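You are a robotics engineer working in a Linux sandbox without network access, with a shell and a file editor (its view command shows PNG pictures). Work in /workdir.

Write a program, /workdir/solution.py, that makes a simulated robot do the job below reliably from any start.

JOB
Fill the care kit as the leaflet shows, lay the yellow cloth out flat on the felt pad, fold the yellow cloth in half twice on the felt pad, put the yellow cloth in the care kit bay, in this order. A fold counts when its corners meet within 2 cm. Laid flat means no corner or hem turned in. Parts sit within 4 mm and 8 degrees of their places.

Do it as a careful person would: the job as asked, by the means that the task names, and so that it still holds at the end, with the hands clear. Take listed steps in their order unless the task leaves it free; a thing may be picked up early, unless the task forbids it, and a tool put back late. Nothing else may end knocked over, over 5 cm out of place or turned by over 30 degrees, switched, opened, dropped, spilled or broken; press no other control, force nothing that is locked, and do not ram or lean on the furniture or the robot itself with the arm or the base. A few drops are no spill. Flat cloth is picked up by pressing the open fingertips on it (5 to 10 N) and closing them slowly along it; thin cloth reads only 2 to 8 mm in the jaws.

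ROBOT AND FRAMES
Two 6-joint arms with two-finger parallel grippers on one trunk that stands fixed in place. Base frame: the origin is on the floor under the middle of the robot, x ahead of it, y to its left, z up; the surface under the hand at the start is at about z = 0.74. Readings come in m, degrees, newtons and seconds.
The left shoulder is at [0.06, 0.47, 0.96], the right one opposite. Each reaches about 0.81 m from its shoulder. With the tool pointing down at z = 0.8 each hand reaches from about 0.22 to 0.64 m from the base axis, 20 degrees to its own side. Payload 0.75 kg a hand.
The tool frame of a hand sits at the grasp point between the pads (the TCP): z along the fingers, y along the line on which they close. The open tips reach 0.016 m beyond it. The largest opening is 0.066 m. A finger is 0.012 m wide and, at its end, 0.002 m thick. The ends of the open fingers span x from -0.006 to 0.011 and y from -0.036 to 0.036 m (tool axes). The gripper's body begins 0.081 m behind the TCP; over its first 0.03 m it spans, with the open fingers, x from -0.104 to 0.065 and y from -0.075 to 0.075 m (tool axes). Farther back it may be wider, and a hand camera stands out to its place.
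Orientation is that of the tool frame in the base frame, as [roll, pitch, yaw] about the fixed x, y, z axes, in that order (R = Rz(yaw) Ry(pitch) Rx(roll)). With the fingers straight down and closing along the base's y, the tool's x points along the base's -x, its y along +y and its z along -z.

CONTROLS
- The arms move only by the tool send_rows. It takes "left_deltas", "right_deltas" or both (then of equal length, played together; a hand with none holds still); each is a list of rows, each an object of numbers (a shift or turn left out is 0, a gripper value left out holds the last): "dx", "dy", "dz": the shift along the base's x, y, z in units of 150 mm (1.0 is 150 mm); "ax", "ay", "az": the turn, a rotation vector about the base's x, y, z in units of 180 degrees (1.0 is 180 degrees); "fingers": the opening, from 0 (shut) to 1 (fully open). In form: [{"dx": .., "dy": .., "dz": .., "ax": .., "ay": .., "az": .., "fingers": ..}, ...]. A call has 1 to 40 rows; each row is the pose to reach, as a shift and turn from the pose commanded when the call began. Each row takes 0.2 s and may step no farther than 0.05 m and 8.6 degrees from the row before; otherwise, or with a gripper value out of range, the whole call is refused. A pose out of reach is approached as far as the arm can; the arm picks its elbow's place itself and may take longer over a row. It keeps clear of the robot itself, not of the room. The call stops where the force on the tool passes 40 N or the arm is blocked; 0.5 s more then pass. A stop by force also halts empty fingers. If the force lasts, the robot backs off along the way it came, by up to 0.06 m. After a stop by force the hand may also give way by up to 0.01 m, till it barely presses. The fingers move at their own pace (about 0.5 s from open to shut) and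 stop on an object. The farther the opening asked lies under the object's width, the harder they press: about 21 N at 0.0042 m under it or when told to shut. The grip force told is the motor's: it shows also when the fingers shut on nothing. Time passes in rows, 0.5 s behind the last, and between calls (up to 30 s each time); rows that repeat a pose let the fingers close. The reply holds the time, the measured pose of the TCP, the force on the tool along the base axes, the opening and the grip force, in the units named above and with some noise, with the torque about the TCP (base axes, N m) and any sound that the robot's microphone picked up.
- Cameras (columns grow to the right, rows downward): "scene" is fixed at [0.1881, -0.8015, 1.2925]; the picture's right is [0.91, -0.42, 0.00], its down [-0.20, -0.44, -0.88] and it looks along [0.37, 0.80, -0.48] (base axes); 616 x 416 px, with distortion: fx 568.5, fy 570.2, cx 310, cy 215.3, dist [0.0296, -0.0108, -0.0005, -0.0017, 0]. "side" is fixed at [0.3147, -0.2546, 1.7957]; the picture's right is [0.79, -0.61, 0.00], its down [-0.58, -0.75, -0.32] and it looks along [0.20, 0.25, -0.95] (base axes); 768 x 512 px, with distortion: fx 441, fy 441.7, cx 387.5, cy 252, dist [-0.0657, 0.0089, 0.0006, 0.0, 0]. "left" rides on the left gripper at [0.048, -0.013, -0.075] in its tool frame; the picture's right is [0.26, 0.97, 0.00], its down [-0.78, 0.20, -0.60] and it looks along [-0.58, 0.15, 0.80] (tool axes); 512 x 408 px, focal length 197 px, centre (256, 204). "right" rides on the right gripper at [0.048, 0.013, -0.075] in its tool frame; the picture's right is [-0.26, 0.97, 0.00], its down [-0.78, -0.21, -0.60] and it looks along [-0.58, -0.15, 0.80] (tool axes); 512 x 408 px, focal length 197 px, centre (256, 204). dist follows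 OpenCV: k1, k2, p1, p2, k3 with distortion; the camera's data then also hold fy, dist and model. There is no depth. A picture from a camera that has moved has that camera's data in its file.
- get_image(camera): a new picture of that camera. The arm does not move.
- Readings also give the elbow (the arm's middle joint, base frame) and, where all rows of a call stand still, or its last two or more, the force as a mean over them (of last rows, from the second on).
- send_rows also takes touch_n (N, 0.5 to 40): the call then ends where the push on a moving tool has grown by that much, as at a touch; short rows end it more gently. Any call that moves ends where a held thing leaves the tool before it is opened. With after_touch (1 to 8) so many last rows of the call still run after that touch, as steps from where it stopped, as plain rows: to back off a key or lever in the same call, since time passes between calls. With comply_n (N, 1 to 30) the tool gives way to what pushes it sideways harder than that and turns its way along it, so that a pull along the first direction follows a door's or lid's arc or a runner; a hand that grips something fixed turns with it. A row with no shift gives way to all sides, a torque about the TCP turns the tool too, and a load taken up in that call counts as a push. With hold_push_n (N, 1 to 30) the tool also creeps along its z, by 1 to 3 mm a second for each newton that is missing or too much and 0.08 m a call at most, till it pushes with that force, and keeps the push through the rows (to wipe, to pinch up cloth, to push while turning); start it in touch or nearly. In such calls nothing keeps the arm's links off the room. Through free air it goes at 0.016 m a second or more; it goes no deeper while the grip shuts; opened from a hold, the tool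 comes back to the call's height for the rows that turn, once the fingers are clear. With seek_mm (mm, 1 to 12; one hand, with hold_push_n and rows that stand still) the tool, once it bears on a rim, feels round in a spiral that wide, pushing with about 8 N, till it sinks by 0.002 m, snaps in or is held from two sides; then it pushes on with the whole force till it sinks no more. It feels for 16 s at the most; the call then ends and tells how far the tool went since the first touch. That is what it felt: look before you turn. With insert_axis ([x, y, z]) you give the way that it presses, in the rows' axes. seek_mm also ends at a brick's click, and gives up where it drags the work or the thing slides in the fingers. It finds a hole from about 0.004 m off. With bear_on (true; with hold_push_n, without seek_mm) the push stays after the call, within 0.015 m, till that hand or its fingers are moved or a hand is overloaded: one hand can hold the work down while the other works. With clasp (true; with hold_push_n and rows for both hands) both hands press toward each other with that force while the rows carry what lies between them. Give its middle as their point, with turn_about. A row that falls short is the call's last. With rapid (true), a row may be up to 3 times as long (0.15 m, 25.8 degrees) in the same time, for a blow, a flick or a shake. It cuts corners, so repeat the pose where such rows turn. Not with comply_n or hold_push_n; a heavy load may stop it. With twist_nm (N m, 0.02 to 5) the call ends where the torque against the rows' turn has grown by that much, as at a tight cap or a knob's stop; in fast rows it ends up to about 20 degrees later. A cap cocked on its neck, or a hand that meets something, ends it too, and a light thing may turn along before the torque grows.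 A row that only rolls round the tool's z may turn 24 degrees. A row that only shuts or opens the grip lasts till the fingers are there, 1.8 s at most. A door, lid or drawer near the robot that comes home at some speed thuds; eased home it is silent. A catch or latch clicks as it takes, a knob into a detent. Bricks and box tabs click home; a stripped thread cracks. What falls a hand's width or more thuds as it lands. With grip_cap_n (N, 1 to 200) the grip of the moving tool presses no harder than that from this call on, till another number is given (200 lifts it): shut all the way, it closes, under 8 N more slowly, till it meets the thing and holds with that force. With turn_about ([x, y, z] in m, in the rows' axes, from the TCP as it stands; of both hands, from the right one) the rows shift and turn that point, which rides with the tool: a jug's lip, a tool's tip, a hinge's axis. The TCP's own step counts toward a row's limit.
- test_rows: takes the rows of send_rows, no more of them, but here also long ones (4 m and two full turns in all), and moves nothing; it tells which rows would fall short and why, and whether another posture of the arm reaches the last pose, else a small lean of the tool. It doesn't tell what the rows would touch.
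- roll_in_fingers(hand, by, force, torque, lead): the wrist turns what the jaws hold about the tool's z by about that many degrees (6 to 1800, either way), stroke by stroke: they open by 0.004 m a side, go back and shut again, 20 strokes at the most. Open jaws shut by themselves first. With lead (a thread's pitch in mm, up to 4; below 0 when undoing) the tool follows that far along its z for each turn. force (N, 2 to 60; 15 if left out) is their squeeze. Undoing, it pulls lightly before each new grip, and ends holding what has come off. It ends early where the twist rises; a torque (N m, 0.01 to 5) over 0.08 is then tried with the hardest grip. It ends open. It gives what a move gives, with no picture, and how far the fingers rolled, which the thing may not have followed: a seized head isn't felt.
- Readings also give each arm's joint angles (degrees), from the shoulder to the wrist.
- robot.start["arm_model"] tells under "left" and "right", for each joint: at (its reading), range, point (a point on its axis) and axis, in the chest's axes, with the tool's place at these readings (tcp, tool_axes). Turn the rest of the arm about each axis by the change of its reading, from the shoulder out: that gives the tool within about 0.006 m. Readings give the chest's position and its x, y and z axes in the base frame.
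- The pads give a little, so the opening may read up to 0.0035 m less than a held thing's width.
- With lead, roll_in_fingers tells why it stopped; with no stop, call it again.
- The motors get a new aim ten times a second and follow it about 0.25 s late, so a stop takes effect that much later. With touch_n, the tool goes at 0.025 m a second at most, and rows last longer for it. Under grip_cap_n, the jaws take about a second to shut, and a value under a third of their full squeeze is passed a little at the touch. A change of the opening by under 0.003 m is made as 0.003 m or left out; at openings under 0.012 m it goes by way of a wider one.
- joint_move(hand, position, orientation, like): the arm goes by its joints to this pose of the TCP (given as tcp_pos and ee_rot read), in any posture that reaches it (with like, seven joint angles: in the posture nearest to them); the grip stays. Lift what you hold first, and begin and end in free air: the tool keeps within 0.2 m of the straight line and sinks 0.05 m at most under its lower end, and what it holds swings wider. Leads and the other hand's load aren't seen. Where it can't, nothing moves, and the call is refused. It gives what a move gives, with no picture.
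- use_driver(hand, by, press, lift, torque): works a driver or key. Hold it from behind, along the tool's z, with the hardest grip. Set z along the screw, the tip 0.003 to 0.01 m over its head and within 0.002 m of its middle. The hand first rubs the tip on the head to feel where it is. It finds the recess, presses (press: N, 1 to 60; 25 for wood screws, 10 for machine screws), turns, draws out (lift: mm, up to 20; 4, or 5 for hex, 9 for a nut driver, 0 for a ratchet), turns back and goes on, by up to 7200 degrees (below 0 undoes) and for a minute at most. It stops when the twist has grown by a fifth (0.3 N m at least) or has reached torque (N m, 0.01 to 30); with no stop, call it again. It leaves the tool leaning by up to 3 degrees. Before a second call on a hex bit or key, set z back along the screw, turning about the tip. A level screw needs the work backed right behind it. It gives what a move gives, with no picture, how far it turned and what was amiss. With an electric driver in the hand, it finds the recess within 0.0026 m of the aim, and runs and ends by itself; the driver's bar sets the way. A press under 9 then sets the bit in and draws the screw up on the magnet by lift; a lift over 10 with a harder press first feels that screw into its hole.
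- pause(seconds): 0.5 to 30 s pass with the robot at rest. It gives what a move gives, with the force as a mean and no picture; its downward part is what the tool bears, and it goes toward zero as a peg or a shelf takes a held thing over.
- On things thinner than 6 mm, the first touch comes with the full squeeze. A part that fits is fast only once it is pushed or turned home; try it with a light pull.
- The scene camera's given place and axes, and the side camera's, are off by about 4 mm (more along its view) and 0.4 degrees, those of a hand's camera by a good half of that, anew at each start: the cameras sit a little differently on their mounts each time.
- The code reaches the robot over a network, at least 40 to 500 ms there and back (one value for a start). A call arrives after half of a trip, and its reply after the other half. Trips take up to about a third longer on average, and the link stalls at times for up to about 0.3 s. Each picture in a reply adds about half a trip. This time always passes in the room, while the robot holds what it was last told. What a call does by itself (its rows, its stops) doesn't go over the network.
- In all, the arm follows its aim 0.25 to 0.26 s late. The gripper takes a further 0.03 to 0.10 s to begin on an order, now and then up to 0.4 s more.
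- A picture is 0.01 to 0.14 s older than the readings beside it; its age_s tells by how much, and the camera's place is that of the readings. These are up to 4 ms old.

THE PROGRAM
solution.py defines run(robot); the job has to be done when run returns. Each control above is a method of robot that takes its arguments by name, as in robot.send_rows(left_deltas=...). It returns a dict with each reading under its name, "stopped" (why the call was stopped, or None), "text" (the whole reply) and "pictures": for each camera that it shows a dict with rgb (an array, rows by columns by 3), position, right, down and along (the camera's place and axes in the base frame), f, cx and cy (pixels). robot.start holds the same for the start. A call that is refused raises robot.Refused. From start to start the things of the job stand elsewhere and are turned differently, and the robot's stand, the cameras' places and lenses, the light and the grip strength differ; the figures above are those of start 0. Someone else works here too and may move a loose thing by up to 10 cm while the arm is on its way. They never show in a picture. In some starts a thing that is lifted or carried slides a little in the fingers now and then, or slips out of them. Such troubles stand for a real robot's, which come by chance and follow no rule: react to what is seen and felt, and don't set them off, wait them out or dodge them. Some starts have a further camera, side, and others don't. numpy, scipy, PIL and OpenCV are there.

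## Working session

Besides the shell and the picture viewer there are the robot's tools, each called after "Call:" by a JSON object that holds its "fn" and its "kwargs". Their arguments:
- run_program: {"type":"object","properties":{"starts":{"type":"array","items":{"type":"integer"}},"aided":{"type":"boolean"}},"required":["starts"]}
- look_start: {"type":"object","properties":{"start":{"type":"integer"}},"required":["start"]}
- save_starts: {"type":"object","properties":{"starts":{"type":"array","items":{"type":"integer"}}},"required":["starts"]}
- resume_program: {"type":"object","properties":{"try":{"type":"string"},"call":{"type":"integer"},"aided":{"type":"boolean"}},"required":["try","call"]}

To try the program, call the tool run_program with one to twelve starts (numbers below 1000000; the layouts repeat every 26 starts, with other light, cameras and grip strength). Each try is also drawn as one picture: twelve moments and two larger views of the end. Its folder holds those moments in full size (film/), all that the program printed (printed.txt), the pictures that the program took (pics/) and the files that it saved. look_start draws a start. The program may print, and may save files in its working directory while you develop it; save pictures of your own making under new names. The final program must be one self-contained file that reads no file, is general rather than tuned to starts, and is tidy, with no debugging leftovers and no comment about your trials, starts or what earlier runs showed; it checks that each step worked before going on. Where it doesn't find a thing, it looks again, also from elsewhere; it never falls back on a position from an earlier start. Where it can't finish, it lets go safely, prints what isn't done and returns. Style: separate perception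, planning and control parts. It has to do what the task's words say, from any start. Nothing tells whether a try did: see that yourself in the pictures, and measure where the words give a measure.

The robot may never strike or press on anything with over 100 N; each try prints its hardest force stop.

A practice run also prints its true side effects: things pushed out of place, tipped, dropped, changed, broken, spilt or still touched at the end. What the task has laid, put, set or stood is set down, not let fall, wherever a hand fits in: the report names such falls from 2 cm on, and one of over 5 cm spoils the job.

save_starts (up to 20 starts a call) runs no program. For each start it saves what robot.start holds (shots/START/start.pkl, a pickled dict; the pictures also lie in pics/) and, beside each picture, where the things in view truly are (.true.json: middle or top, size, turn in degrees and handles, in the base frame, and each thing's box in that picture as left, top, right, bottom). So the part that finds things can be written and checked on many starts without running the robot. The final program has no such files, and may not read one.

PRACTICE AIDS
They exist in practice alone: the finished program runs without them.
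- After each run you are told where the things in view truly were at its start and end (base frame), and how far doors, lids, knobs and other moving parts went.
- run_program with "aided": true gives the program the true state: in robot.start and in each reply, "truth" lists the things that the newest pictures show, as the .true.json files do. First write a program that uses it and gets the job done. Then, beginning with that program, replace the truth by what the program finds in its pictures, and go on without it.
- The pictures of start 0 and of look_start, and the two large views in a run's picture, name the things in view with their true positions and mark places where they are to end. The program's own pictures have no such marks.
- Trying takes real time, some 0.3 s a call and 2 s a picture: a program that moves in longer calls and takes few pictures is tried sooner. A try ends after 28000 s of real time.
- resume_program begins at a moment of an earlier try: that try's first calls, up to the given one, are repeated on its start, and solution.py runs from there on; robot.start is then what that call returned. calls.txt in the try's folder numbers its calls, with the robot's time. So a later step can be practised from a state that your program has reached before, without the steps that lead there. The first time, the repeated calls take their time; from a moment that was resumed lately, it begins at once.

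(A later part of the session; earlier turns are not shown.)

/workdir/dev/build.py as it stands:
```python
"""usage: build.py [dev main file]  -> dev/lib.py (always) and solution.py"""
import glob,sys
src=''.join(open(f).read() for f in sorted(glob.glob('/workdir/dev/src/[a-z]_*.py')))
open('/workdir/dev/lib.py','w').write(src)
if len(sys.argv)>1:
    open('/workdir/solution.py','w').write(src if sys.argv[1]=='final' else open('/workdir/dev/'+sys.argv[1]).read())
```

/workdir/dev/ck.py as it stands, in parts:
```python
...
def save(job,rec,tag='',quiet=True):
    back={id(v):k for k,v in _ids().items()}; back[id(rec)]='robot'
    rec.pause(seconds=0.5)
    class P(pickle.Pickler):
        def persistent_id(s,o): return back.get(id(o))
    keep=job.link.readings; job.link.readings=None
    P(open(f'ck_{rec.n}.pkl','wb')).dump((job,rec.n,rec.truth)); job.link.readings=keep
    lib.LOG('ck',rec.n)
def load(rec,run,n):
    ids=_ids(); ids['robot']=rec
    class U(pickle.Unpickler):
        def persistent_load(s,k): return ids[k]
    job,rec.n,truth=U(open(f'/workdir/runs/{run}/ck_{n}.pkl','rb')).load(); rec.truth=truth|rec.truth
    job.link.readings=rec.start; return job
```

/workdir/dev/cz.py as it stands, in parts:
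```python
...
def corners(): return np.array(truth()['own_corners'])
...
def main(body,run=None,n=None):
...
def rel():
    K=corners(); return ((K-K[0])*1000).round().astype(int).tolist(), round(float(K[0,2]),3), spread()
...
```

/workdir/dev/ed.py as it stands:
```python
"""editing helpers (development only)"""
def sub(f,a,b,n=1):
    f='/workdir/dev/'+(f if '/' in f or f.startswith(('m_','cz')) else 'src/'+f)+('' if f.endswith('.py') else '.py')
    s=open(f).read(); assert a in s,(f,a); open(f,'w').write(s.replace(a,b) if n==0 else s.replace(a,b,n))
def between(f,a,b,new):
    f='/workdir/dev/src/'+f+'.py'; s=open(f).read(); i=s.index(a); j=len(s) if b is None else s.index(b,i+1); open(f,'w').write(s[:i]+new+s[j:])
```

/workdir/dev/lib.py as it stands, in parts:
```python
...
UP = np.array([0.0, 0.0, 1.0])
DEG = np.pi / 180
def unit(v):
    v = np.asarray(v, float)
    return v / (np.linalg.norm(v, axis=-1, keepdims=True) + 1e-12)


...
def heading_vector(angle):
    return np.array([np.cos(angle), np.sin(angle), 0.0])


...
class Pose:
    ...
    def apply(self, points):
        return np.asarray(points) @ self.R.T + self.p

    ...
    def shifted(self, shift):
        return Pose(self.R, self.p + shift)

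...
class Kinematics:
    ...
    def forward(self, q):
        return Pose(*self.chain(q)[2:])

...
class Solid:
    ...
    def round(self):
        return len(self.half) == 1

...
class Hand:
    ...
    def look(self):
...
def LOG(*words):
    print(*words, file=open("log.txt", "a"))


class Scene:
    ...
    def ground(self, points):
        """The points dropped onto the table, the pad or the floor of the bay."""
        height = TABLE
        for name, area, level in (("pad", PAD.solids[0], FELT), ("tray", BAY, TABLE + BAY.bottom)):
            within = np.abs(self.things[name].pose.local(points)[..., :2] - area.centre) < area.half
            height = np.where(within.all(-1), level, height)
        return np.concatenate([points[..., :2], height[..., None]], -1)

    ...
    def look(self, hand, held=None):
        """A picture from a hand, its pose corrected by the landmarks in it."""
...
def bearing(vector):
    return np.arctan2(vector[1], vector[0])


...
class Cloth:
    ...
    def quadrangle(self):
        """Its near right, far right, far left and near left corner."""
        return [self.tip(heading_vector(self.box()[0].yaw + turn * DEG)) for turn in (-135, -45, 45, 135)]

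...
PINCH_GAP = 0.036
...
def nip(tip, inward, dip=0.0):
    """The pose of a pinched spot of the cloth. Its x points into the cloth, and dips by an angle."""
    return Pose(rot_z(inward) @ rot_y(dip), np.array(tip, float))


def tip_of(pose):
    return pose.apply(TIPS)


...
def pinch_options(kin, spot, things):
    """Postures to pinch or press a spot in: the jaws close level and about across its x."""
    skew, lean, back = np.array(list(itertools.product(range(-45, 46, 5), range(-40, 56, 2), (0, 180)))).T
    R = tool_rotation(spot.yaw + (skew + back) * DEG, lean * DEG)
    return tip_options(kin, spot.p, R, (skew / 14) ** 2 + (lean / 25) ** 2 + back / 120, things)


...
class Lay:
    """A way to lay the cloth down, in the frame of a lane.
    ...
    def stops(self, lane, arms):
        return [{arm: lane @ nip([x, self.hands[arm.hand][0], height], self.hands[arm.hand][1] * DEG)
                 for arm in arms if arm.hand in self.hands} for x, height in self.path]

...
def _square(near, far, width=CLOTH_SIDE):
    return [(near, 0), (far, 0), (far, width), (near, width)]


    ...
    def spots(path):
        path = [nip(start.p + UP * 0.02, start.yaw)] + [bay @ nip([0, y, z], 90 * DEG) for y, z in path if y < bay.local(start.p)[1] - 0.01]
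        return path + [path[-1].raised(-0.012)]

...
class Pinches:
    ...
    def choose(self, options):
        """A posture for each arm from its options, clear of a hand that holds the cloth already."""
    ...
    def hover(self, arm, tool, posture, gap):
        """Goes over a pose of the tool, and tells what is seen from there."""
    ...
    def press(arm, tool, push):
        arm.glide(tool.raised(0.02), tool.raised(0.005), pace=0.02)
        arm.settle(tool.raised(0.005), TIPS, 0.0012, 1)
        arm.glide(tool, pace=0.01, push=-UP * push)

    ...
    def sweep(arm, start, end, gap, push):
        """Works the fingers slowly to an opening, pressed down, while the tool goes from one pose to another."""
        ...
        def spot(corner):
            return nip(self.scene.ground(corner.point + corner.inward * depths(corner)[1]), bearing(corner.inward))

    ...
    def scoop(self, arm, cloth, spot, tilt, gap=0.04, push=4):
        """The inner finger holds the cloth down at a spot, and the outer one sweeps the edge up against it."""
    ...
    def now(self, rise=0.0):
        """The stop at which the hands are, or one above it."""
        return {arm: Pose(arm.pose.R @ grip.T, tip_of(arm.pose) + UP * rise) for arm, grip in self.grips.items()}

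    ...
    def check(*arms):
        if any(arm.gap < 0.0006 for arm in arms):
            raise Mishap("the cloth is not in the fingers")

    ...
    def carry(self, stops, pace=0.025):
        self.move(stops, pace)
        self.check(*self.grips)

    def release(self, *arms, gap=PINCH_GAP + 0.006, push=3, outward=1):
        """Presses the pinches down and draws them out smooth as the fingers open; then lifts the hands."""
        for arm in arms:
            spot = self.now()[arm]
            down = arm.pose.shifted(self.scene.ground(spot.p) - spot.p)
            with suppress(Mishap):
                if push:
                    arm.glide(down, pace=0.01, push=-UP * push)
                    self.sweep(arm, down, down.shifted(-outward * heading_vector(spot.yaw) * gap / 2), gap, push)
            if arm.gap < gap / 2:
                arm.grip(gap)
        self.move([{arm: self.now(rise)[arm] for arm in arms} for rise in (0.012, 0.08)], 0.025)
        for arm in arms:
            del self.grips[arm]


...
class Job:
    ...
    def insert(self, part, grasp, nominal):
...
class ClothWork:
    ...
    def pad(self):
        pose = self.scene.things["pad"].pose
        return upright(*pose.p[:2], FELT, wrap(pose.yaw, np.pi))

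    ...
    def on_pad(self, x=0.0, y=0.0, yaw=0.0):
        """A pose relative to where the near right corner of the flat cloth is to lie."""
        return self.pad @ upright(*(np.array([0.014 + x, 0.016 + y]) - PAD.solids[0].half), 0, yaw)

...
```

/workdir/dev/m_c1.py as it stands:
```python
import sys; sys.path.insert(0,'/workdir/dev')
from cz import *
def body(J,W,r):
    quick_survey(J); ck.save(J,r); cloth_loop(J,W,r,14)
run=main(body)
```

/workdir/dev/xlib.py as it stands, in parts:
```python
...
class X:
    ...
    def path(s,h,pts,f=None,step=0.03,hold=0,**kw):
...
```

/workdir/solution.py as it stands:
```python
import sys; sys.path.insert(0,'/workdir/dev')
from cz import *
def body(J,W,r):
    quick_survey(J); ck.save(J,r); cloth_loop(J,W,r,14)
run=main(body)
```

View /workdir/start0/pics/000_side.png

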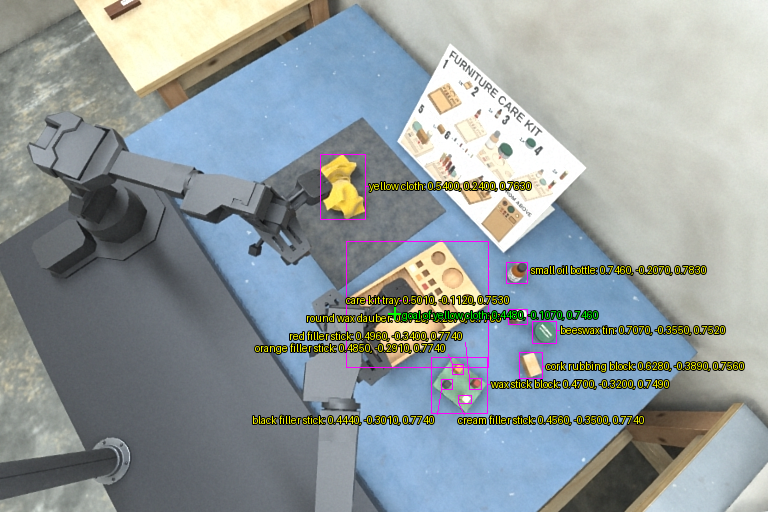

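```bash
cd /workdir/runs; for s in 1 2 6; do echo == $s; grep -E "^(ck|shape|MISHAP|\[)" 083_start$s/log.txt | cut -c1-110 | awk '/^shape/{s=$0;next} /^ck/{printf "%s\n",$0;next} {printf "%s | %s ; ",s,$0; s=""}' | cut -c1-200; done; cat /workdir/dev/ck.py /workdir/dev/rec.py; cat /workdir/dev/ss.py | head -30
```

```text
== 1
ck 25
shape 0.208 [0.42 0.68] 0.73 [1.2, 2.2, 1.8, 2.6] (0.2, [[0, 0, 0], [55, -70, 0], [-25, -19, 25], [107, 103, 4 | [29] t=34 unravel ;  | [66] t=103 turn_over ; ck 73
shape 0.586 [0.81 0.99] 0.73 [0.3, 1.0, 2.6, 0.5] (0.59, [[0, 0, 0], [15, -229, 6], [-99, -294, -5], [-229, -5 | MISHAP the cloth is not in the fingers ;  | [83] t=135 put_down ; ck 88
shape 0.591 [0.82 1.  ] 0.72 [0.7, 0.8, 2.4, 0.4] (0.6, [[0, 0, 0], [18, -229, 7], [-89, -302, -3], [-229, -63 | MISHAP the cloth is not in the fingers ;  | [105] t=168 put_down ; ck 112
ck 138
shape 0.986 [1.   1.01] 0.98 [0.4, 0.9, 0.7, 0.6] (1.0, [[0, 0, 0], [-9, -274, 8], [-276, -273, -3], [-271, -1 | [142] t=234 slide ; ck 150
shape 0.999 [1.02 1.01] 0.97 [0.6, 0.9, 0.6, 0.3] (0.99, [[0, 0, 0], [-15, -274, 9], [-285, -267, 2], [-275, 5 | [152] t=247 fold_once ;  | MISHAP the lower corners are not made out ;  | [172] t=279 p
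ck 210
shape 0.886 [0.99 1.01] 0.89 [0.8, 1.2, 0.5, 0.3] (0.9, [[0, 0, 0], [44, -262, 1], [222, -306, 1], [271, -37,  | [218] t=356 slide ; ck 226
shape 0.961 [0.99 1.  ] 0.97 [0.8, 0.6, 0.6, 0.5] (0.96, [[0, 0, 0], [-29, -266, -4], [226, -302, 2], [263, -2 | [231] t=374 slide ; ck 239
shape 0.965 [1.   0.99] 0.97 [0.9, 0.6, 0.5, 0.4] (0.96, [[0, 0, 0], [-22, -265, -3], [243, -293, 2], [266, -2 | [243] t=388 fold_once ; ck 269
shape 0.509 [0.51 1.04] 0.96 [1.1, 0.6, 0.8, 0.5] (0.51, [[0, 0, 0], [-17, -275, -3], [-31, -269, -9], [3, 6,  | [275] t=440 fold_again ; ck 286
shape 0.357 [0.61 0.87] 0.67 [0.3, inf, 0.6, 1.3] (0.36, [[0, 0, 0], [38, 2, 12], [-71, -157, -7], [3, 1, -7]] | [289] t=464 unravel ;  | MISHAP the cloth is not in the fingers ;  | [311] t=501 put_do
shape 0.441 [0.53 1.13] 0.74 [0.4, inf, 1.7, 2.4] (0.45, [[0, 0, 0], [17, 179, 12], [15, 72, 4], [54, -118, 0] | [322] t=518 unravel ;  | [359] t=590 turn_over ; ck 366
shape 0.569 [0.88 0.87] 0.74 [2.3, 2.1, 0.9, 0.6] (0.58, [[0, 0, 0], [178, 1, 1], [174, 206, 1], [24, 209, -9] | [370] t=612 unravel ;  | [409] t=686 turn_over ; ck 416
ck 417
== 2
ck 25
shape 0.205 [0.41 0.68] 0.72 [1.1, 1.8, 0.9, 2.3] (0.2, [[0, 0, 0], [55, -70, 0], [-25, -19, 25], [107, 103, 4 | [29] t=42 unravel ;  | [64] t=122 turn_over ; ck 71
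shape 0.638 [0.87 0.94] 0.78 [0.7, 1.2, 0.7, 0.4] (0.65, [[0, 0, 0], [209, -3, 2], [196, 260, 6], [-6, 258, 2] | MISHAP the cloth is not in the fingers ;  | [88] t=168 put_down ; ck 95
ck 122
shape 0.93 [1.01 0.99] 0.94 [0.7, 0.9, 0.4, 0.3] (0.94, [[0, 0, 0], [250, -12, -9], [285, 257, -4], [12, 272,  | [126] t=243 slide ; ck 135
shape 0.948 [1.01 0.98] 0.95 [0.8, 0.7, 0.5, 0.3] (0.94, [[0, 0, 0], [237, -2, -15], [272, 267, -10], [-2, 266 | [139] t=263 fold_once ;  | MISHAP the lower corners are not made out ;  | [157] t=299 p
ck 195
shape 0.982 [1.01 1.  ] 0.98 [0.5, 0.9, 0.5, 0.4] (0.99, [[0, 0, 0], [-264, 27, 10], [-244, 298, 1], [32, 269, | [201] t=380 slide ; ck 210
shape 0.994 [1.01 1.  ] 0.98 [0.5, 0.8, 0.7, 0.4] (0.99, [[0, 0, 0], [-269, 29, 9], [-248, 296, 1], [27, 273,  | [214] t=400 slide ; ck 223
shape 0.994 [1.01 1.  ] 0.98 [0.5, 0.8, 0.7, 0.5] (0.99, [[0, 0, 0], [-268, 29, 9], [-248, 295, 0], [27, 271,  | [227] t=418 fold_once ;  | [227] t=418 slide ; ck 236
shape 0.989 [1.01 1.  ] 0.98 [0.3, 1.0, 0.5, 0.4] (0.99, [[0, 0, 0], [-271, 14, 7], [-256, 286, 1], [19, 266,  | [242] t=440 fold_once ; ck 268
shape 0.503 [0.51 1.04] 0.95 [0.5, 0.8, 0.6, 0.5] (0.51, [[0, 0, 0], [17, -1, 10], [20, 261, 2], [22, 267, -10 | [272] t=497 slide ; ck 281
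shape 0.5 [0.52 1.02] 0.95 [0.6, 0.6, 0.8, 0.2] (0.49, [[0, 0, 0], [18, -2, 8], [12, 251, -1], [4, 260, -13]], | [285] t=515 fold_again ; ck 296
shape 0.257 [0.53 0.55] 0.9 [0.6, 0.9, 0.5, 2.7] (0.25, [[0, 0, 0], [7, 38, -9], [-10, 13, -3], [-16, 18, -9]] | [299] t=540 stow ; ck 310
shape 0.259 [0.54 0.55] 0.87 [0.4, 1.0, 1.1, 3.2] (0.25, [[0, 0, 0], [8, 33, 1], [-1, 24, 2], [-7, 28, -4]], [ | [314] t=571 stow ;  | MISHAP the cloth is out of reach ;  | [314] t=571 put_down ; ck 3
ck 316
== 6
ck 25
shape 0.207 [0.42 0.68] 0.73 [1.3, 1.8, 1.9, 2.4] (0.2, [[0, 0, 0], [55, -70, 0], [-25, -19, 25], [107, 103, 4 | [29] t=44 unravel ;  | MISHAP the cloth is not in the fingers ;  | [50] t=94 put_down ;
shape 0.396 [0.67 0.87] 0.68 [0.8, 1.3, inf, 1.1] (0.4, [[0, 0, 0], [16, -123, 6], [-37, -86, 13], [53, 65, 3] | [61] t=115 unravel ;  | MISHAP the cloth is out of reach ;  | [92] t=184 put_down ; ck 
shape 0.373 [0.54 1.04] 0.66 [1.9, 0.9, 2.4, 1.6] (0.39, [[0, 0, 0], [22, 214, 0], [70, 139, 3], [-52, -5, 0]] | [114] t=226 turn_over ; ck 121
ck 148
shape 0.675 [0.87 1.06] 0.73 [1.4, 2.5, inf, 1.2] (0.68, [[0, 0, 0], [66, 230, 20], [137, 235, 0], [229, 100,  | [165] t=332 turn_over ; ck 172
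shape 0.399 [0.56 1.08] 0.66 [2.4, 2.5, 0.6, inf] (0.4, [[0, 0, 0], [5, 213, 29], [36, 302, -10], [-95, 109, - | [176] t=356 unravel ;  | MISHAP the cloth is not in the fingers ;  | [184] t=377 put_do
shape 0.409 [0.56 1.11] 0.66 [2.4, 2.7, 0.7, inf] (0.41, [[0, 0, 0], [16, 212, 31], [49, 307, -8], [-89, 109,  | [205] t=417 turn_over ; ck 212
shape 0.22 [0.6  0.64] 0.58 [2.1, 0.8, 1.9, 1.0] (0.22, [[0, 0, 0], [68, 70, 43], [67, 144, 12], [75, -81, 8]] | [216] t=444 unravel ;  | MISHAP the cloth is out of reach ;  | [229] t=479 put_down ; c
shape 0.227 [0.45 0.68] 0.74 [3.2, 1.5, 2.3, 0.9] (0.22, [[0, 0, 0], [-12, -41, 30], [-87, 48, -3], [9, -79, 2 | [238] t=496 unravel ;  | MISHAP the cloth is out of reach ;  | [250] t=523 put_down ; c
shape 0.265 [0.49 0.81] 0.67 [0.9, inf, 2.0, 4.2] (0.27, [[0, 0, 0], [-82, 122, -21], [-31, 224, -20], [-72, 7 | [259] t=541 unravel ;  | MISHAP the cloth is out of reach ;  | [272] t=571 put_down ; c
shape 0.207 [0.45 0.63] 0.72 [2.2, 1.2, 2.1, 0.9] (0.22, [[0, 0, 0], [75, -86, 16], [30, -26, 0], [20, 29, 11] | [281] t=588 unravel ;  | MISHAP the cloth is not in the fingers ;  | [316] t=670 put_do
shape 0.557 [0.98 0.78] 0.73 [0.7, 1.2, 1.7, 2.7] (0.57, [[0, 0, 0], [-25, 243, 0], [88, 281, 16], [171, 171,  | [342] t=719 turn_over ; ck 349
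shape 0.356 [0.55 0.95] 0.68 [2.6, 2.2, 1.9, inf] (0.36, [[0, 0, 0], [17, 254, 10], [18, 250, 0], [-91, 106, - | [353] t=748 unravel ;  | [390] t=831 turn_over ; ck 397
shape 0.258 [0.52 0.92] 0.54 [2.6, 2.6, 0.9, 3.6] (0.28, [[0, 0, 0], [134, -181, 3], [106, -250, 16], [130, -9 | [415] t=893 turn_over ; ck 422
ck 423
"""checkpoints of a Job for resume_program (development only)"""
import pickle,glob,lib
def _ids():
    d={'shape:'+n:s for n,s in lib.SHAPES.items()}; d.update({'part:'+p.name:p for p in lib.PARTS}); return d
def save(job,rec,tag='',quiet=True):
    back={id(v):k for k,v in _ids().items()}; back[id(rec)]='robot'
    rec.pause(seconds=0.5)
    class P(pickle.Pickler):
        def persistent_id(s,o): return back.get(id(o))
    keep=job.link.readings; job.link.readings=None
    P(open(f'ck_{rec.n}.pkl','wb')).dump((job,rec.n,rec.truth)); job.link.readings=keep
    lib.LOG('ck',rec.n)
def load(rec,run,n):
    ids=_ids(); ids['robot']=rec
    class U(pickle.Unpickler):
        def persistent_load(s,k): return ids[k]
    job,rec.n,truth=U(open(f'/workdir/runs/{run}/ck_{n}.pkl','rb')).load(); rec.truth=truth|rec.truth
    job.link.readings=rec.start; return job
"""recording wrapper round the robot (development only)"""
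import pickle,time,numpy as np
MODEL=pickle.load(open('/workdir/shots/0/start.pkl','rb'))['arm_model']
class Rec:
    def __init__(s,robot):
        s._r=robot; s.Refused=robot.Refused; s.start=robot.start; s.log=[]; s.n=0; s.truth={}; s.last={k:v for k,v in robot.start.items() if k!='pictures'}; s.t0=time.time(); s.tag=''
        s._t(robot.start)
    def _t(s,r):
        for t in r.get('truth') or []: s.truth[t['name']]=t
    def __getattr__(s,name):
        f=getattr(s._r,name)
        def g(**kw):
            s.n+=1; r=f(**kw); s._t(r)
            if name=='get_image':
                c=kw['camera']; s.log.append(dict(cam=c,pic=r['pictures'][c],read=s.last,truth=dict(s.truth),tag=s.tag,n=s.n))
            else: s.last={k:v for k,v in r.items() if k not in('pictures','truth')}
            return r
        return g
    def done(s,**extra):
        pickle.dump(dict(start=s.start,log=s.log,**extra),open('log.pkl','wb')); print('real',round(time.time()-s.t0),'sim',s.last['clock'],'calls',s.n,'pics',len(s.log))
"""sheet of the SHOW pictures: ss.py run[,run..] cols size [last n]"""
import sys; from common import *
runs=sorted(glob.glob('/workdir/runs/*'))[-1:] if sys.argv[1]=='last' else sum([sorted(glob.glob(f"/workdir/runs/{r}"+("" if "start" in r else "*"))) for r in sys.argv[1].split(',')],[])
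cols,size=int(sys.argv[2]),int(sys.argv[3]); ims=[]
for r in runs:
    fs=sorted(glob.glob(r+'/show_*.png'))
    if len(sys.argv)>4: fs=eval('fs['+sys.argv[4]+']')
    for f in fs:
        im=cv2.resize(cv2.imread(f)[...,::-1],(size,size),interpolation=cv2.INTER_AREA); cv2.putText(im,os.path.basename(r).replace('start',''),(2,size-4),0,.35,(255,255,255),1); ims.append(im)
    if len(runs)>1 and not os.environ.get('PACK'): ims+=[np.zeros((size,size,3),np.uint8)]*(-len(ims)%cols)
save('a',sheet(ims or [np.zeros((20,20,3),np.uint8)],cols))
```

```bash
cd /workdir; cat dev/raw.py; python dev/ss.py 083_start2 6 250; python - <<'E'
import pickle,sys
sys.path.insert(0,'dev')
import lib
import numpy as np
for s in (0,1,2,3,9,13):
    import json,glob
    t=json.load(open(glob.glob(f'shots/{s}/pics/*scene.true.json')[0] if glob.glob(f'shots/{s}/pics/*scene.true.json') else glob.glob(f'shots/{s}/**/*scene*.true.json',recursive=True)[0]))
    if s==0: print([x for x in (t if isinstance(t,list) else t.get('things',t)) if 'cloth' in x['name']])
E
```

```text
"""raw pictures by call number or tag: raw.py run sel,sel cols [width]"""
import sys; from common import *
runs=sorted(glob.glob('/workdir/runs/*'))[-1:] if sys.argv[1]=='last' else sum([sorted(glob.glob(f"/workdir/runs/{r}"+("" if "start" in r else "*"))) for r in sys.argv[1].split(',')],[])
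w=int(sys.argv[4]) if len(sys.argv)>4 else 400; ims=[]
for r in runs:
  for e in pickle.load(open(r+'/log.pkl','rb'))['log']:
    if str(e['n']) in sys.argv[2].split(',') or e['tag'] in sys.argv[2].split(','):
        im=e['pic']['rgb']
        if os.environ.get('CROP'): im=eval('im['+os.environ['CROP']+']')
        im=cv2.resize(im,(w,w*im.shape[0]//im.shape[1]),interpolation=cv2.INTER_AREA); cv2.putText(im,f"{os.path.basename(r).replace('start','')} {e['n']} {e['cam']} {e['tag']}",(4,14),0,.45,(255,0,0),1); ims.append(im)
h=max(i.shape[0] for i in ims); ims=[np.pad(i,((0,h-i.shape[0]),(0,0),(0,0))) for i in ims]
b=sheet(ims,int(sys.argv[3]))
if os.environ.get('ADD'):
    a=cv2.imread('/workdir/view/a.png')[...,::-1]; b=np.vstack([np.pad(i,((0,0),(0,max(a.shape[1],b.shape[1])-i.shape[1]),(0,0))) for i in (a,b)])
save('a',b)
[{'name': 'yellow cloth', 'centre': [0.54, 0.24, 0.763], 'corners': [[0.48, 0.21, 0.769], [0.56, 0.159, 0.744], [0.612, 0.332, 0.748], [0.536, 0.326, 0.748]], 'top_z': 0.796, 'own_corners': [[0.505, 0.229, 0.744], [0.56, 0.159, 0.744], [0.48, 0.21, 0.769], [0.612, 0.332, 0.748]], 'lies_open': 0.2, 'box': [234, 161, 286, 207]}]
```

View /workdir/view/a.png

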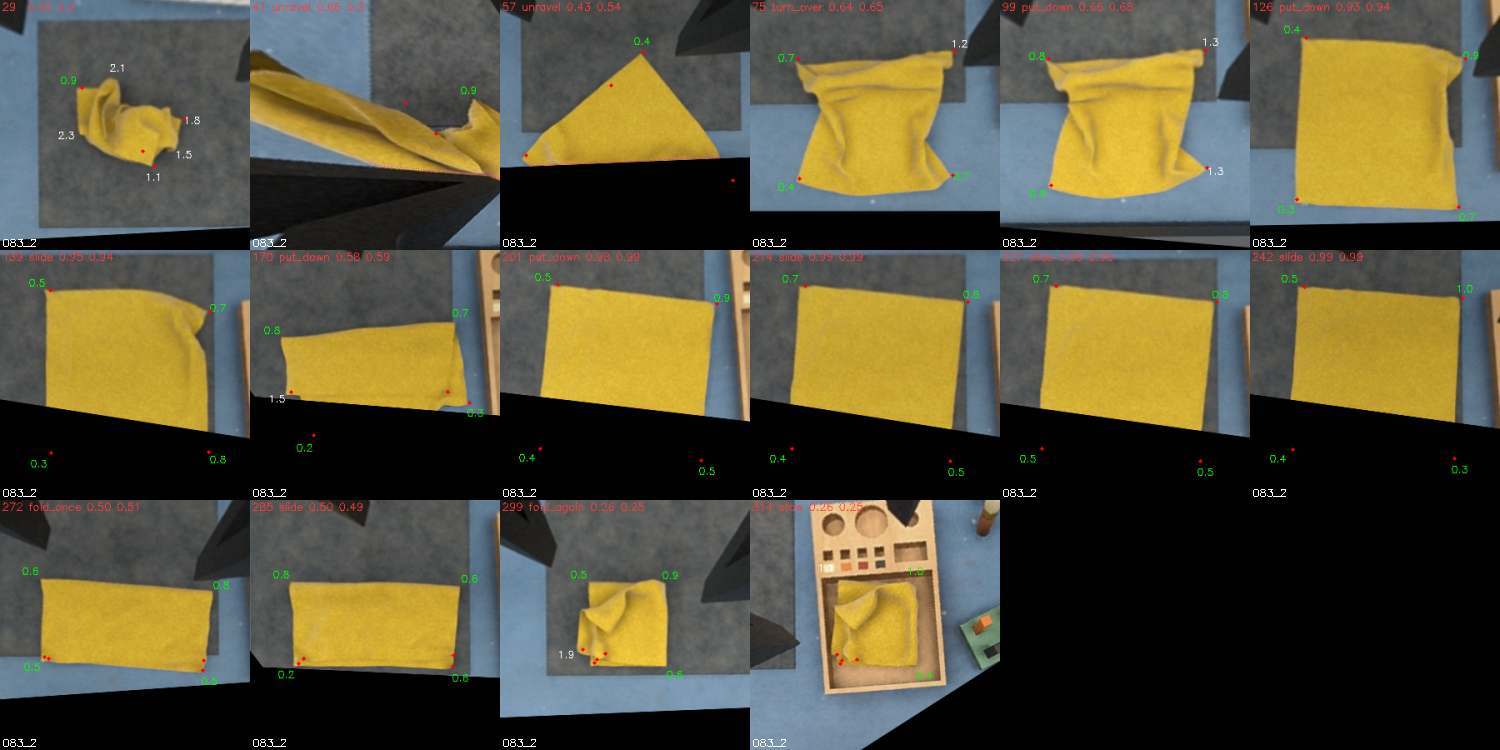

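```bash
cd /workdir/dev; python - <<'E'
from ed import *
sub('e_zcloth','''    def release(self, *arms, gap=PINCH_GAP + 0.006, push=3, outward=1):''','''    def release(self, *arms, gap=PINCH_GAP + 0.006, push=3, outward=1, way=None):''')
sub('e_zcloth','''down.shifted(-outward * heading_vector(spot.yaw) * gap / 2), gap, push)''','''down.shifted((-outward * heading_vector(spot.yaw) if way is None else way) * gap / 2), gap, push)''')
E
cat > m_d1.py <<'E'
from cz import *
def ridge(W,spots,gap=.03,push=5,cloth=None):
    H=W.hands
    postures=H.choose({arm:pinch_options(arm.kin,s,H.obstacles) for arm,s in spots.items()})
    for arm,s in spots.items():
        tool=arm.kin.forward(postures[arm])
        H.hover(arm,tool,postures[arm],gap)
        H.press(arm,tool,push); LOG(' pressed',((tip_of(arm.pose)-s.p)*1000).round(1))
        H.sweep(arm,tool,tool,0,push)
        H.grips[arm]=s.R.T@tool.R
        LOG(' ridge',arm.hand,((tip_of(arm.pose)-s.p)*1000).round(1),arm.gap,rel()[0])
        H.check(arm)
    H.carry([H.now(.025)])
def snap(r,tag): r.tag=tag; r.get_image(camera='scene')
def body(J,W,r):
    H=W.hands
    c=W.look(W.pad.p,.4); a,b,cc,d=[k.point for k in c.quadrangle()]
    R,L=(a+b)/2,(cc+d)/2; u=unit(L-R)
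    ridge(W,{J.right:nip(J.scene.ground(R+u*.025),bearing(u)),J.left:nip(J.scene.ground(L-u*.025),bearing(-u))})
    MID=Lay([(.18,.17),(.18,.125),(.125,.095),(.05,.03),(.018,.007)],{'right':(.025,90),'left':(.255,-90)},lib._square(0,.17))
    lane=MID.lane(J.scene,J.arms,W.on_pad(.02,.01)); st=MID.stops(lane,J.arms)
    H.carry([H.now(.14)]); H.carry(st[:1]); r.pause(seconds=1); snap(r,'hang'); LOG('hang',rel())
    H.carry(st[1:]); snap(r,'laid'); LOG('laid',rel())
    H.release(*J.arms,gap=.03,way=-lane.R[:,0]); LOG('rel',rel())
    c=W.look(lane.apply([.07,.14,0]),.3); ck.save(J,r)
    box,s=c.box()
    ridge(W,{J.left:nip(J.scene.ground(box.p),box.yaw)})
    H.carry([H.now(.14)]); r.pause(seconds=1); snap(r,'hang'); LOG('hang',rel())
    H.carry([{J.left:nip(J.scene.ground(box.apply([0,x-.12,0]))+UP*h,box.yaw)} for x,h in MID.path]); snap(r,'laid'); LOG('laid',rel())
    H.release(J.left,gap=.03,way=-box.R[:,1]); LOG('rel',rel())
    c=W.look(box.apply([0,-.05,0]),.25)
run=main(body,'081_start0',170)
E
python build.py m_d1.py
```

```text
(no output)
```

Call:
{"fn": "resume_program", "kwargs": {"try": "081_start0", "call": 170, "aided": true}}

```text
start 0: the program crashed; ended at 313 s after 0 calls; force stops 0; side effects: none; picture: runs/084_start0/film.png
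truly, at the start (base frame, m): care kit tray middle [0.501, -0.112, 0.753], turned -95.0 degrees; small oil bottle middle [0.746, -0.207, 0.783], turned -114.0 degrees; beeswax tin middle [0.707, -0.355, 0.752], turned -89.0 degrees; round wax dauber middle [0.672, -0.287, 0.776], turned -94.0 degrees; cork rubbing block middle [0.628, -0.389, 0.756], turned -110.0 degrees; cream filler stick middle [0.456, -0.35, 0.774], turned -77.0 degrees; orange filler stick middle [0.485, -0.291, 0.774], turned -77.0 degrees; red filler stick middle [0.496, -0.34, 0.774], turned -77.0 degrees; black filler stick middle [0.444, -0.301, 0.774], turned -77.0 degrees; yellow cloth middle [0.54, 0.24, 0.763], its own corners [[0.505, 0.229, 0.744], [0.56, 0.159, 0.744], [0.48, 0.21, 0.769], [0.612, 0.332, 0.748]], 20% lying open; felt pad top [0.555, 0.215, 0.743], turned -90.0 degrees; care kit bay top [0.448, -0.107, 0.746], turned -95.0 degrees; wax stick block middle [0.47, -0.32, 0.749], turned -77.0 degrees
truly, at the end (base frame, m): care kit tray middle [0.501, -0.112, 0.753], turned -95.0 degrees; small oil bottle middle [0.746, -0.207, 0.783], turned -114.0 degrees; beeswax tin middle [0.707, -0.355, 0.752], turned -89.0 degrees; round wax dauber middle [0.672, -0.287, 0.776], turned -94.0 degrees; cork rubbing block middle [0.628, -0.389, 0.756], turned -110.0 degrees; cream filler stick middle [0.456, -0.35, 0.774], turned -77.0 degrees; orange filler stick middle [0.485, -0.291, 0.774], turned -77.0 degrees; red filler stick middle [0.496, -0.34, 0.774], turned -77.0 degrees; black filler stick middle [0.444, -0.301, 0.774], turned -77.0 degrees; yellow cloth middle [0.531, 0.18, 0.745], its own corners [[0.674, 0.316, 0.744], [0.647, 0.038, 0.744], [0.388, 0.052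, 0.751], [0.406, 0.314, 0.758]], 97% lying open; felt pad top [0.555, 0.215, 0.743], turned -90.0 degrees; care kit bay top [0.448, -0.107, 0.746], turned -95.0 degrees; wax stick block middle [0.47, -0.32, 0.749], turned -77.0 degrees
Traceback (most recent call last):
  File "solution.py", line 1, in <module>
    from cz import *
ModuleNotFoundError: No module named 'cz'
```

```bash
cd /workdir; cat $(ls -d runs/* | tail -1)/log.txt | cut -c1-170; python dev/ss.py last 4 370; ADD=1 CROP=120:330,100:420 python dev/raw.py last hang,laid 4 370
```

```text
cat: runs/084_start0/log.txt: No such file or directory
Traceback (most recent call last):
  File "/workdir/dev/raw.py", line 6, in <module>
    for e in pickle.load(open(r+'/log.pkl','rb'))['log']:
                         ~~~~^^^^^^^^^^^^^^^^^^^
FileNotFoundError: [Errno 2] No such file or directory: '/workdir/runs/084_start0/log.pkl'
```

View /workdir/view/a.png

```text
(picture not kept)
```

```bash
cd /workdir/dev; cat build.py; head -3 m_c1.py; sed -i "1s|.*|import sys; sys.path.insert(0,'/workdir/dev')\nfrom cz import *|" m_d1.py; python build.py m_d1.py
```

```text
"""usage: build.py [dev main file]  -> dev/lib.py (always) and solution.py"""
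import glob,sys
src=''.join(open(f).read() for f in sorted(glob.glob('/workdir/dev/src/[a-z]_*.py')))
open('/workdir/dev/lib.py','w').write(src)
if len(sys.argv)>1:
    open('/workdir/solution.py','w').write(src if sys.argv[1]=='final' else open('/workdir/dev/'+sys.argv[1]).read())
import sys; sys.path.insert(0,'/workdir/dev')
from cz import *
def body(J,W,r):
```

Call:
{"fn": "resume_program", "kwargs": {"try": "081_start0", "call": 170, "aided": true}}

```text
start 0: the program ran to its end; ended at 338 s after 18 calls; force stops 0; side effects: ck cloth is still touched; picture: runs/085_start0/film.png
truly, at the start (base frame, m): care kit tray middle [0.501, -0.112, 0.753], turned -95.0 degrees; small oil bottle middle [0.746, -0.207, 0.783], turned -114.0 degrees; beeswax tin middle [0.707, -0.355, 0.752], turned -89.0 degrees; round wax dauber middle [0.672, -0.287, 0.776], turned -94.0 degrees; cork rubbing block middle [0.628, -0.389, 0.756], turned -110.0 degrees; cream filler stick middle [0.456, -0.35, 0.774], turned -77.0 degrees; orange filler stick middle [0.485, -0.291, 0.774], turned -77.0 degrees; red filler stick middle [0.496, -0.34, 0.774], turned -77.0 degrees; black filler stick middle [0.444, -0.301, 0.774], turned -77.0 degrees; yellow cloth middle [0.54, 0.24, 0.763], its own corners [[0.505, 0.229, 0.744], [0.56, 0.159, 0.744], [0.48, 0.21, 0.769], [0.612, 0.332, 0.748]], 20% lying open; felt pad top [0.555, 0.215, 0.743], turned -90.0 degrees; care kit bay top [0.448, -0.107, 0.746], turned -95.0 degrees; wax stick block middle [0.47, -0.32, 0.749], turned -77.0 degrees
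truly, at the end (base frame, m): care kit tray middle [0.501, -0.112, 0.753], turned -95.0 degrees; small oil bottle middle [0.746, -0.207, 0.783], turned -114.0 degrees; beeswax tin middle [0.707, -0.355, 0.752], turned -89.0 degrees; round wax dauber middle [0.672, -0.287, 0.776], turned -94.0 degrees; cork rubbing block middle [0.628, -0.389, 0.756], turned -110.0 degrees; cream filler stick middle [0.456, -0.35, 0.774], turned -77.0 degrees; orange filler stick middle [0.485, -0.291, 0.774], turned -77.0 degrees; red filler stick middle [0.496, -0.34, 0.774], turned -77.0 degrees; black filler stick middle [0.444, -0.301, 0.774], turned -77.0 degrees; yellow cloth middle [0.533, 0.177, 0.745], its own corners [[0.67, 0.315, 0.744], [0.649, 0.037, 0.744], [0.404, 0.04, 0.75], [0.404, 0.31, 0.752]], 95% lying open; felt pad top [0.555, 0.215, 0.743], turned -90.0 degrees; care kit bay top [0.448, -0.107, 0.746], turned -95.0 degrees; leaflet middle [0.859, 0.066, 0.873], turned -88.0 degrees; wax stick block middle [0.47, -0.32, 0.749], turned -77.0 degrees
 ~~~~^^^^^^^^^
  File "solution.py", line 20, in body
    ridge(W,{J.right:nip(J.scene.ground(R+u*.025),bearing(u)),J.left:nip(J.scene.ground(L-u*.025),bearing(-u))})
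    ~~~~~^^^^^^^^^^^^^^^^^^^^^^^^^^^^^^^^^^^^^^^^^^^^^^^^^^^^^^^^^^^^^^^^^^^^^^^^^^^^^^^^^^^^^^^^^^^^^^^^^^^^^^^
  File "solution.py", line 13, in ridge
    H.check(arm)
    ~~~~~~~^^^^^
  File "/workdir/dev/lib.py", line 1949, in check
    raise Mishap("the cloth is not in the fingers")
lib.Mishap: the cloth is not in the fingers

real 43 sim 337.9 calls 188 pics 4
```

```bash
cd /workdir; cat $(ls -d runs/* | tail -1)/log.txt | cut -c1-170; python dev/ss.py last 4 370; ADD=1 CROP=120:330,100:420 python dev/raw.py last hang,laid 4 370
```

```text
  choose 11.2 [[48.0, 67.0, 44.0, 8.0, 31.0, -13.0], [21.0, 47.0, 76.0, -2.0, 58.0, -72.0]]
 pressed [-0.7  1.7  4.2]
 ridge right [ 1.7 -0.6  4.5] 0.002 [[0, 0, 0], [-26, -278, 0], [-270, -275, 6], [-272, -5, 10]]
   reg left tray r0 sup 0.66 n 114 chi 0.6
 pressed [ 0.1  0.6 -0.2]
 ridge left [-0.1  0.1  0. ] 0.0 [[0, 0, 0], [-21, -278, 0], [-266, -275, 6], [-266, -5, 8]]
ck 188Traceback (most recent call last):
  File "/workdir/dev/raw.py", line 11, in <module>
    h=max(i.shape[0] for i in ims); ims=[np.pad(i,((0,h-i.shape[0]),(0,0),(0,0))) for i in ims]
ValueError: max() iterable argument is empty
```

View /workdir/view/a.png

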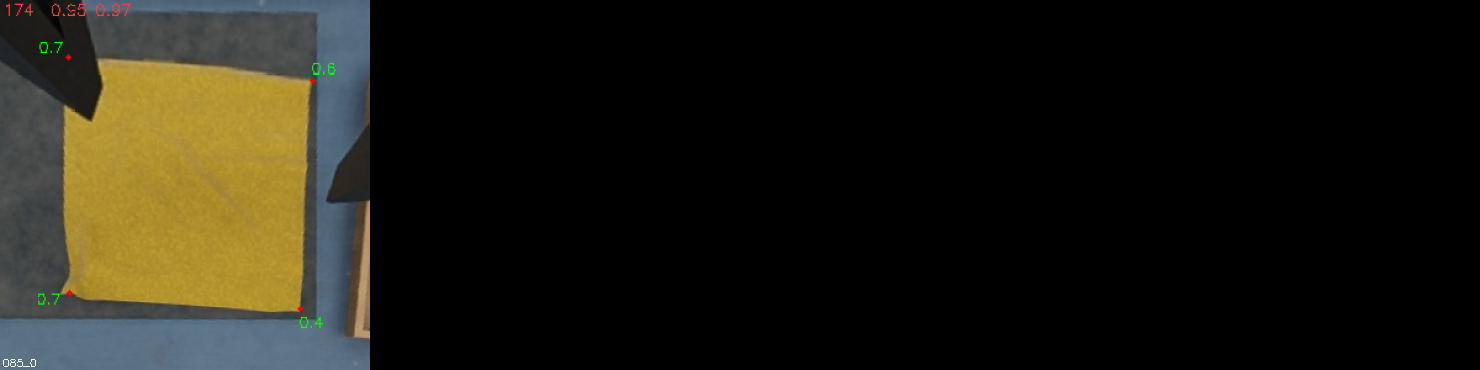

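```bash
cd /workdir/dev; sed -i "s/def ridge(W,spots,gap=.03,/def ridge(W,spots,gap=.046,/" m_d1.py; python build.py m_d1.py; cat > lg.sh <<'E'
#!/bin/bash
cd /workdir; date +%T; grep -vE "^ +(reg|choose)|^lane" $(ls -d runs/* | tail -1)/log.txt | cut -c1-${1:-170}
E
chmod +x lg.sh
```

```text
(no output)
```

Call:
{"fn": "resume_program", "kwargs": {"try": "081_start0", "call": 170, "aided": true}}

```text
start 0: the program ran to its end; ended at 411 s after 55 calls; force stops 0; side effects: none; picture: runs/086_start0/film.png
truly, at the start (base frame, m): care kit tray middle [0.501, -0.112, 0.753], turned -95.0 degrees; small oil bottle middle [0.746, -0.207, 0.783], turned -114.0 degrees; beeswax tin middle [0.707, -0.355, 0.752], turned -89.0 degrees; round wax dauber middle [0.672, -0.287, 0.776], turned -94.0 degrees; cork rubbing block middle [0.628, -0.389, 0.756], turned -110.0 degrees; cream filler stick middle [0.456, -0.35, 0.774], turned -77.0 degrees; orange filler stick middle [0.485, -0.291, 0.774], turned -77.0 degrees; red filler stick middle [0.496, -0.34, 0.774], turned -77.0 degrees; black filler stick middle [0.444, -0.301, 0.774], turned -77.0 degrees; yellow cloth middle [0.54, 0.24, 0.763], its own corners [[0.505, 0.229, 0.744], [0.56, 0.159, 0.744], [0.48, 0.21, 0.769], [0.612, 0.332, 0.748]], 20% lying open; felt pad top [0.555, 0.215, 0.743], turned -90.0 degrees; care kit bay top [0.448, -0.107, 0.746], turned -95.0 degrees; wax stick block middle [0.47, -0.32, 0.749], turned -77.0 degrees
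truly, at the end (base frame, m): care kit tray middle [0.501, -0.112, 0.753], turned -95.0 degrees; small oil bottle middle [0.746, -0.207, 0.783], turned -114.0 degrees; beeswax tin middle [0.707, -0.355, 0.752], turned -89.0 degrees; round wax dauber middle [0.672, -0.287, 0.776], turned -94.0 degrees; cork rubbing block middle [0.628, -0.389, 0.756], turned -110.0 degrees; cream filler stick middle [0.456, -0.35, 0.774], turned -77.0 degrees; orange filler stick middle [0.485, -0.291, 0.774], turned -77.0 degrees; red filler stick middle [0.496, -0.34, 0.774], turned -77.0 degrees; black filler stick middle [0.444, -0.301, 0.774], turned -77.0 degrees; yellow cloth middle [0.484, 0.161, 0.759], its own corners [[0.517, 0.22, 0.744], [0.514, 0.185, 0.758], [0.493, 0.108, 0.744], [0.498, 0.286, 0.744]], 24% lying open; felt pad top [0.555, 0.215, 0.743], turned -90.0 degrees; care kit bay top [0.448, -0.107, 0.746], turned -95.0 degrees; wax stick block middle [0.47, -0.32, 0.749], turned -77.0 degrees; leaflet middle [0.859, 0.066, 0.873], turned -88.0 degrees
real 206 sim 410.7 calls 225 pics 12
```

```bash
cd /workdir; dev/lg.sh; python dev/ss.py last 4 370; ADD=1 CROP=120:330,100:420 python dev/raw.py last hang,laid 4 370
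```

```text
02:20:55
 pressed [-0.   1.5  4.3]
 ridge right [ 2.5 -1.3  4.6] 0.0024 [[0, 0, 0], [-28, -277, 0], [-262, -281, 7], [-273, -12, 7]]
 pressed [ 0.2  0.6 -0.1]
 ridge left [-0.2  0.1  0. ] 0.0072 [[0, 0, 0], [-7, -278, 0], [-242, -283, 6], [-234, -13, 11]]
hang ([[0, 0, 0], [13, -274, 7], [-27, -288, -3], [-12, -19, -23]], 0.817, [32, 44, 258, 270, 274, 289])
laid ([[0, 0, 0], [12, -279, 0], [-39, -310, 1], [12, -38, 0]], 0.744, [40, 60, 241, 277, 279, 312])
rel ([[0, 0, 0], [13, -278, 0], [-39, -310, 0], [13, -38, 0]], 0.744, [40, 61, 240, 277, 278, 312])
ck 206
 pressed [-0.3 -0.1  0.8]
 ridge left [-1.1 -0.9  1. ] 0.0086 [[0, 0, 0], [10, -246, 0], [-36, -290, 0], [14, -21, 0]]
hang ([[0, 0, 0], [5, -16, 15], [-48, -151, -29], [-21, 117, -29]], 0.773, [22, 122, 142, 152, 161, 269])
laid ([[0, 0, 0], [-2, -34, 14], [-24, -113, 0], [-19, 67, 0]], 0.744, [37, 70, 83, 103, 116, 180])
rel ([[0, 0, 0], [-3, -35, 14], [-24, -112, 0], [-19, 66, 0]], 0.744, [38, 69, 81, 103, 115, 178])
ck 225
```

View /workdir/view/a.png

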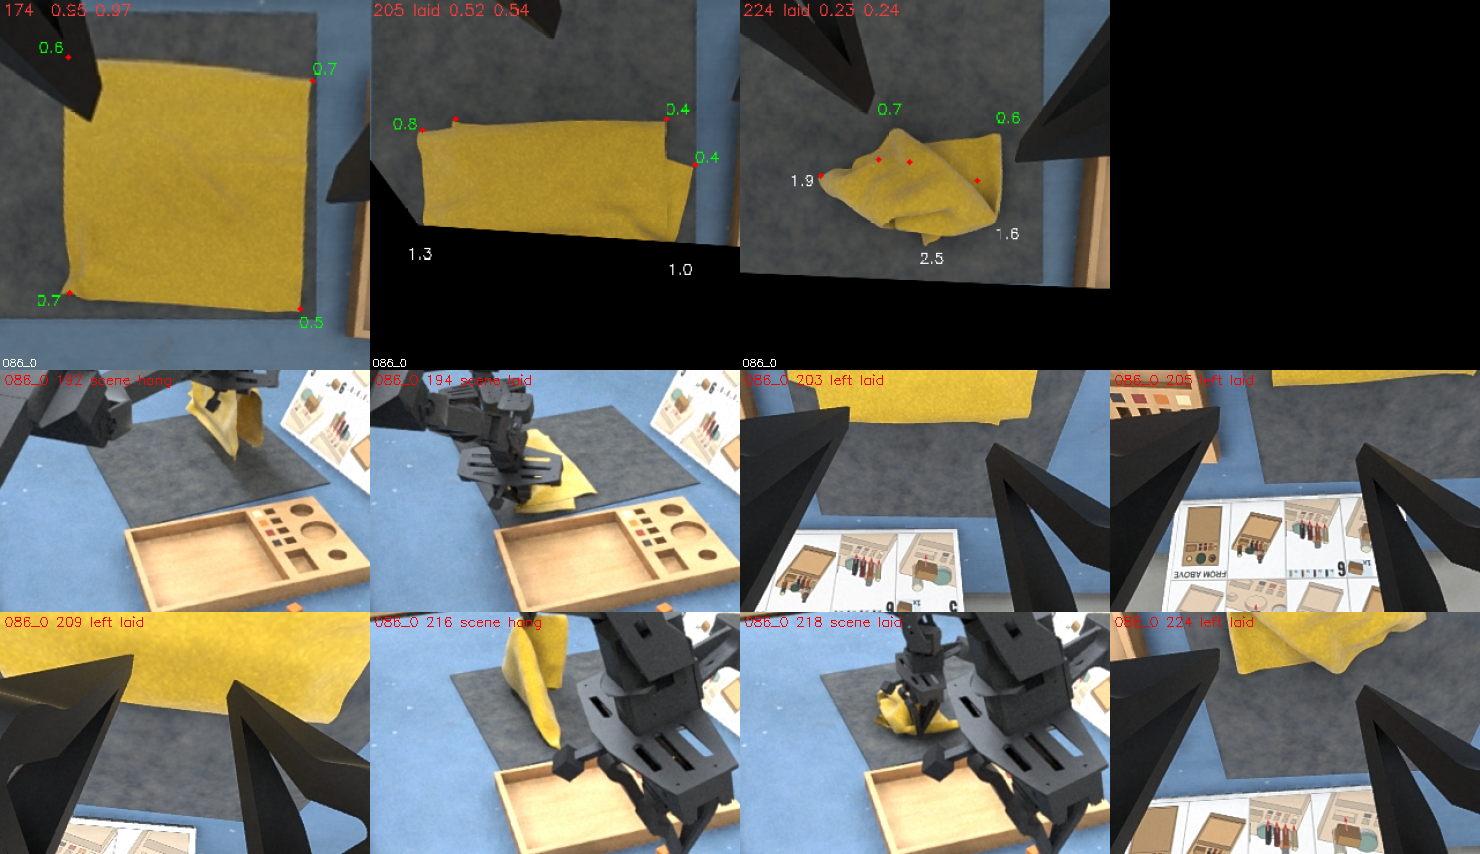

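```bash
cd /workdir/dev; cat > m_d2.py <<'E'
import sys; sys.path.insert(0,'/workdir/dev')
from cz import *
def snap(r,tag,*cams):
    r.tag=tag
    for c in cams or ['scene']: r.get_image(camera=c)
    r.tag=''
def body(J,W,r):
    H=W.hands; G=J.scene.ground
    c=W.look(W.pad.p,.4); a,b,cc,d=[k.point for k in c.quadrangle()]
    way=unit(b-a+cc-d); u=np.cross(UP,way); yaw=bearing(way)
    S={J.right:nip(G(a+u*.028+way*.02),yaw),J.left:nip(G(d-u*.028+way*.02),yaw)}
    for arm in S: H.scoop(arm,c,S[arm],1.3*DEG); LOG(rel())
    K0=corners(); back=-way*.125
    H.carry([{k:s.shifted(UP*.012) for k,s in S.items()},{k:s.shifted(back+UP*.012) for k,s in S.items()}],pace=.02)
    snap(r,'back'); LOG('moved',((corners()-K0)*1000).round().tolist(),back.round(3)); K0=corners()
    E={J.right:G(b+back+u*.028-way*.021),J.left:G(cc+back-u*.028-way*.021)}
    def stops(path): return [{k:nip(S[k].p+back+(E[k]-S[k].p-back)*t+UP*h,yaw,dip*DEG) for k in S} for t,h,dip in path]
    H.carry(stops([(.04,.04,0),(.25,.085,0),(.5,.10,0),(.7,.09,0)]))
    snap(r,'mid','scene','left','right'); LOG('moved',((corners()-K0)*1000).round().tolist())
    H.carry(stops([(.9,.05,0),(1,.025,0),(1,.012,0)]),pace=.015)
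    snap(r,'low','scene','left','right'); LOG('low',rel())
    H.release(*J.arms,gap=.03,outward=-1); LOG('rel',rel(),((corners()-K0)*1000).round().tolist())
    c=W.look(G((a+cc)/2-way*.05),.3)
run=main(body,'081_start0',170)
E
python build.py m_d2.py
```

```text
(no output)
```

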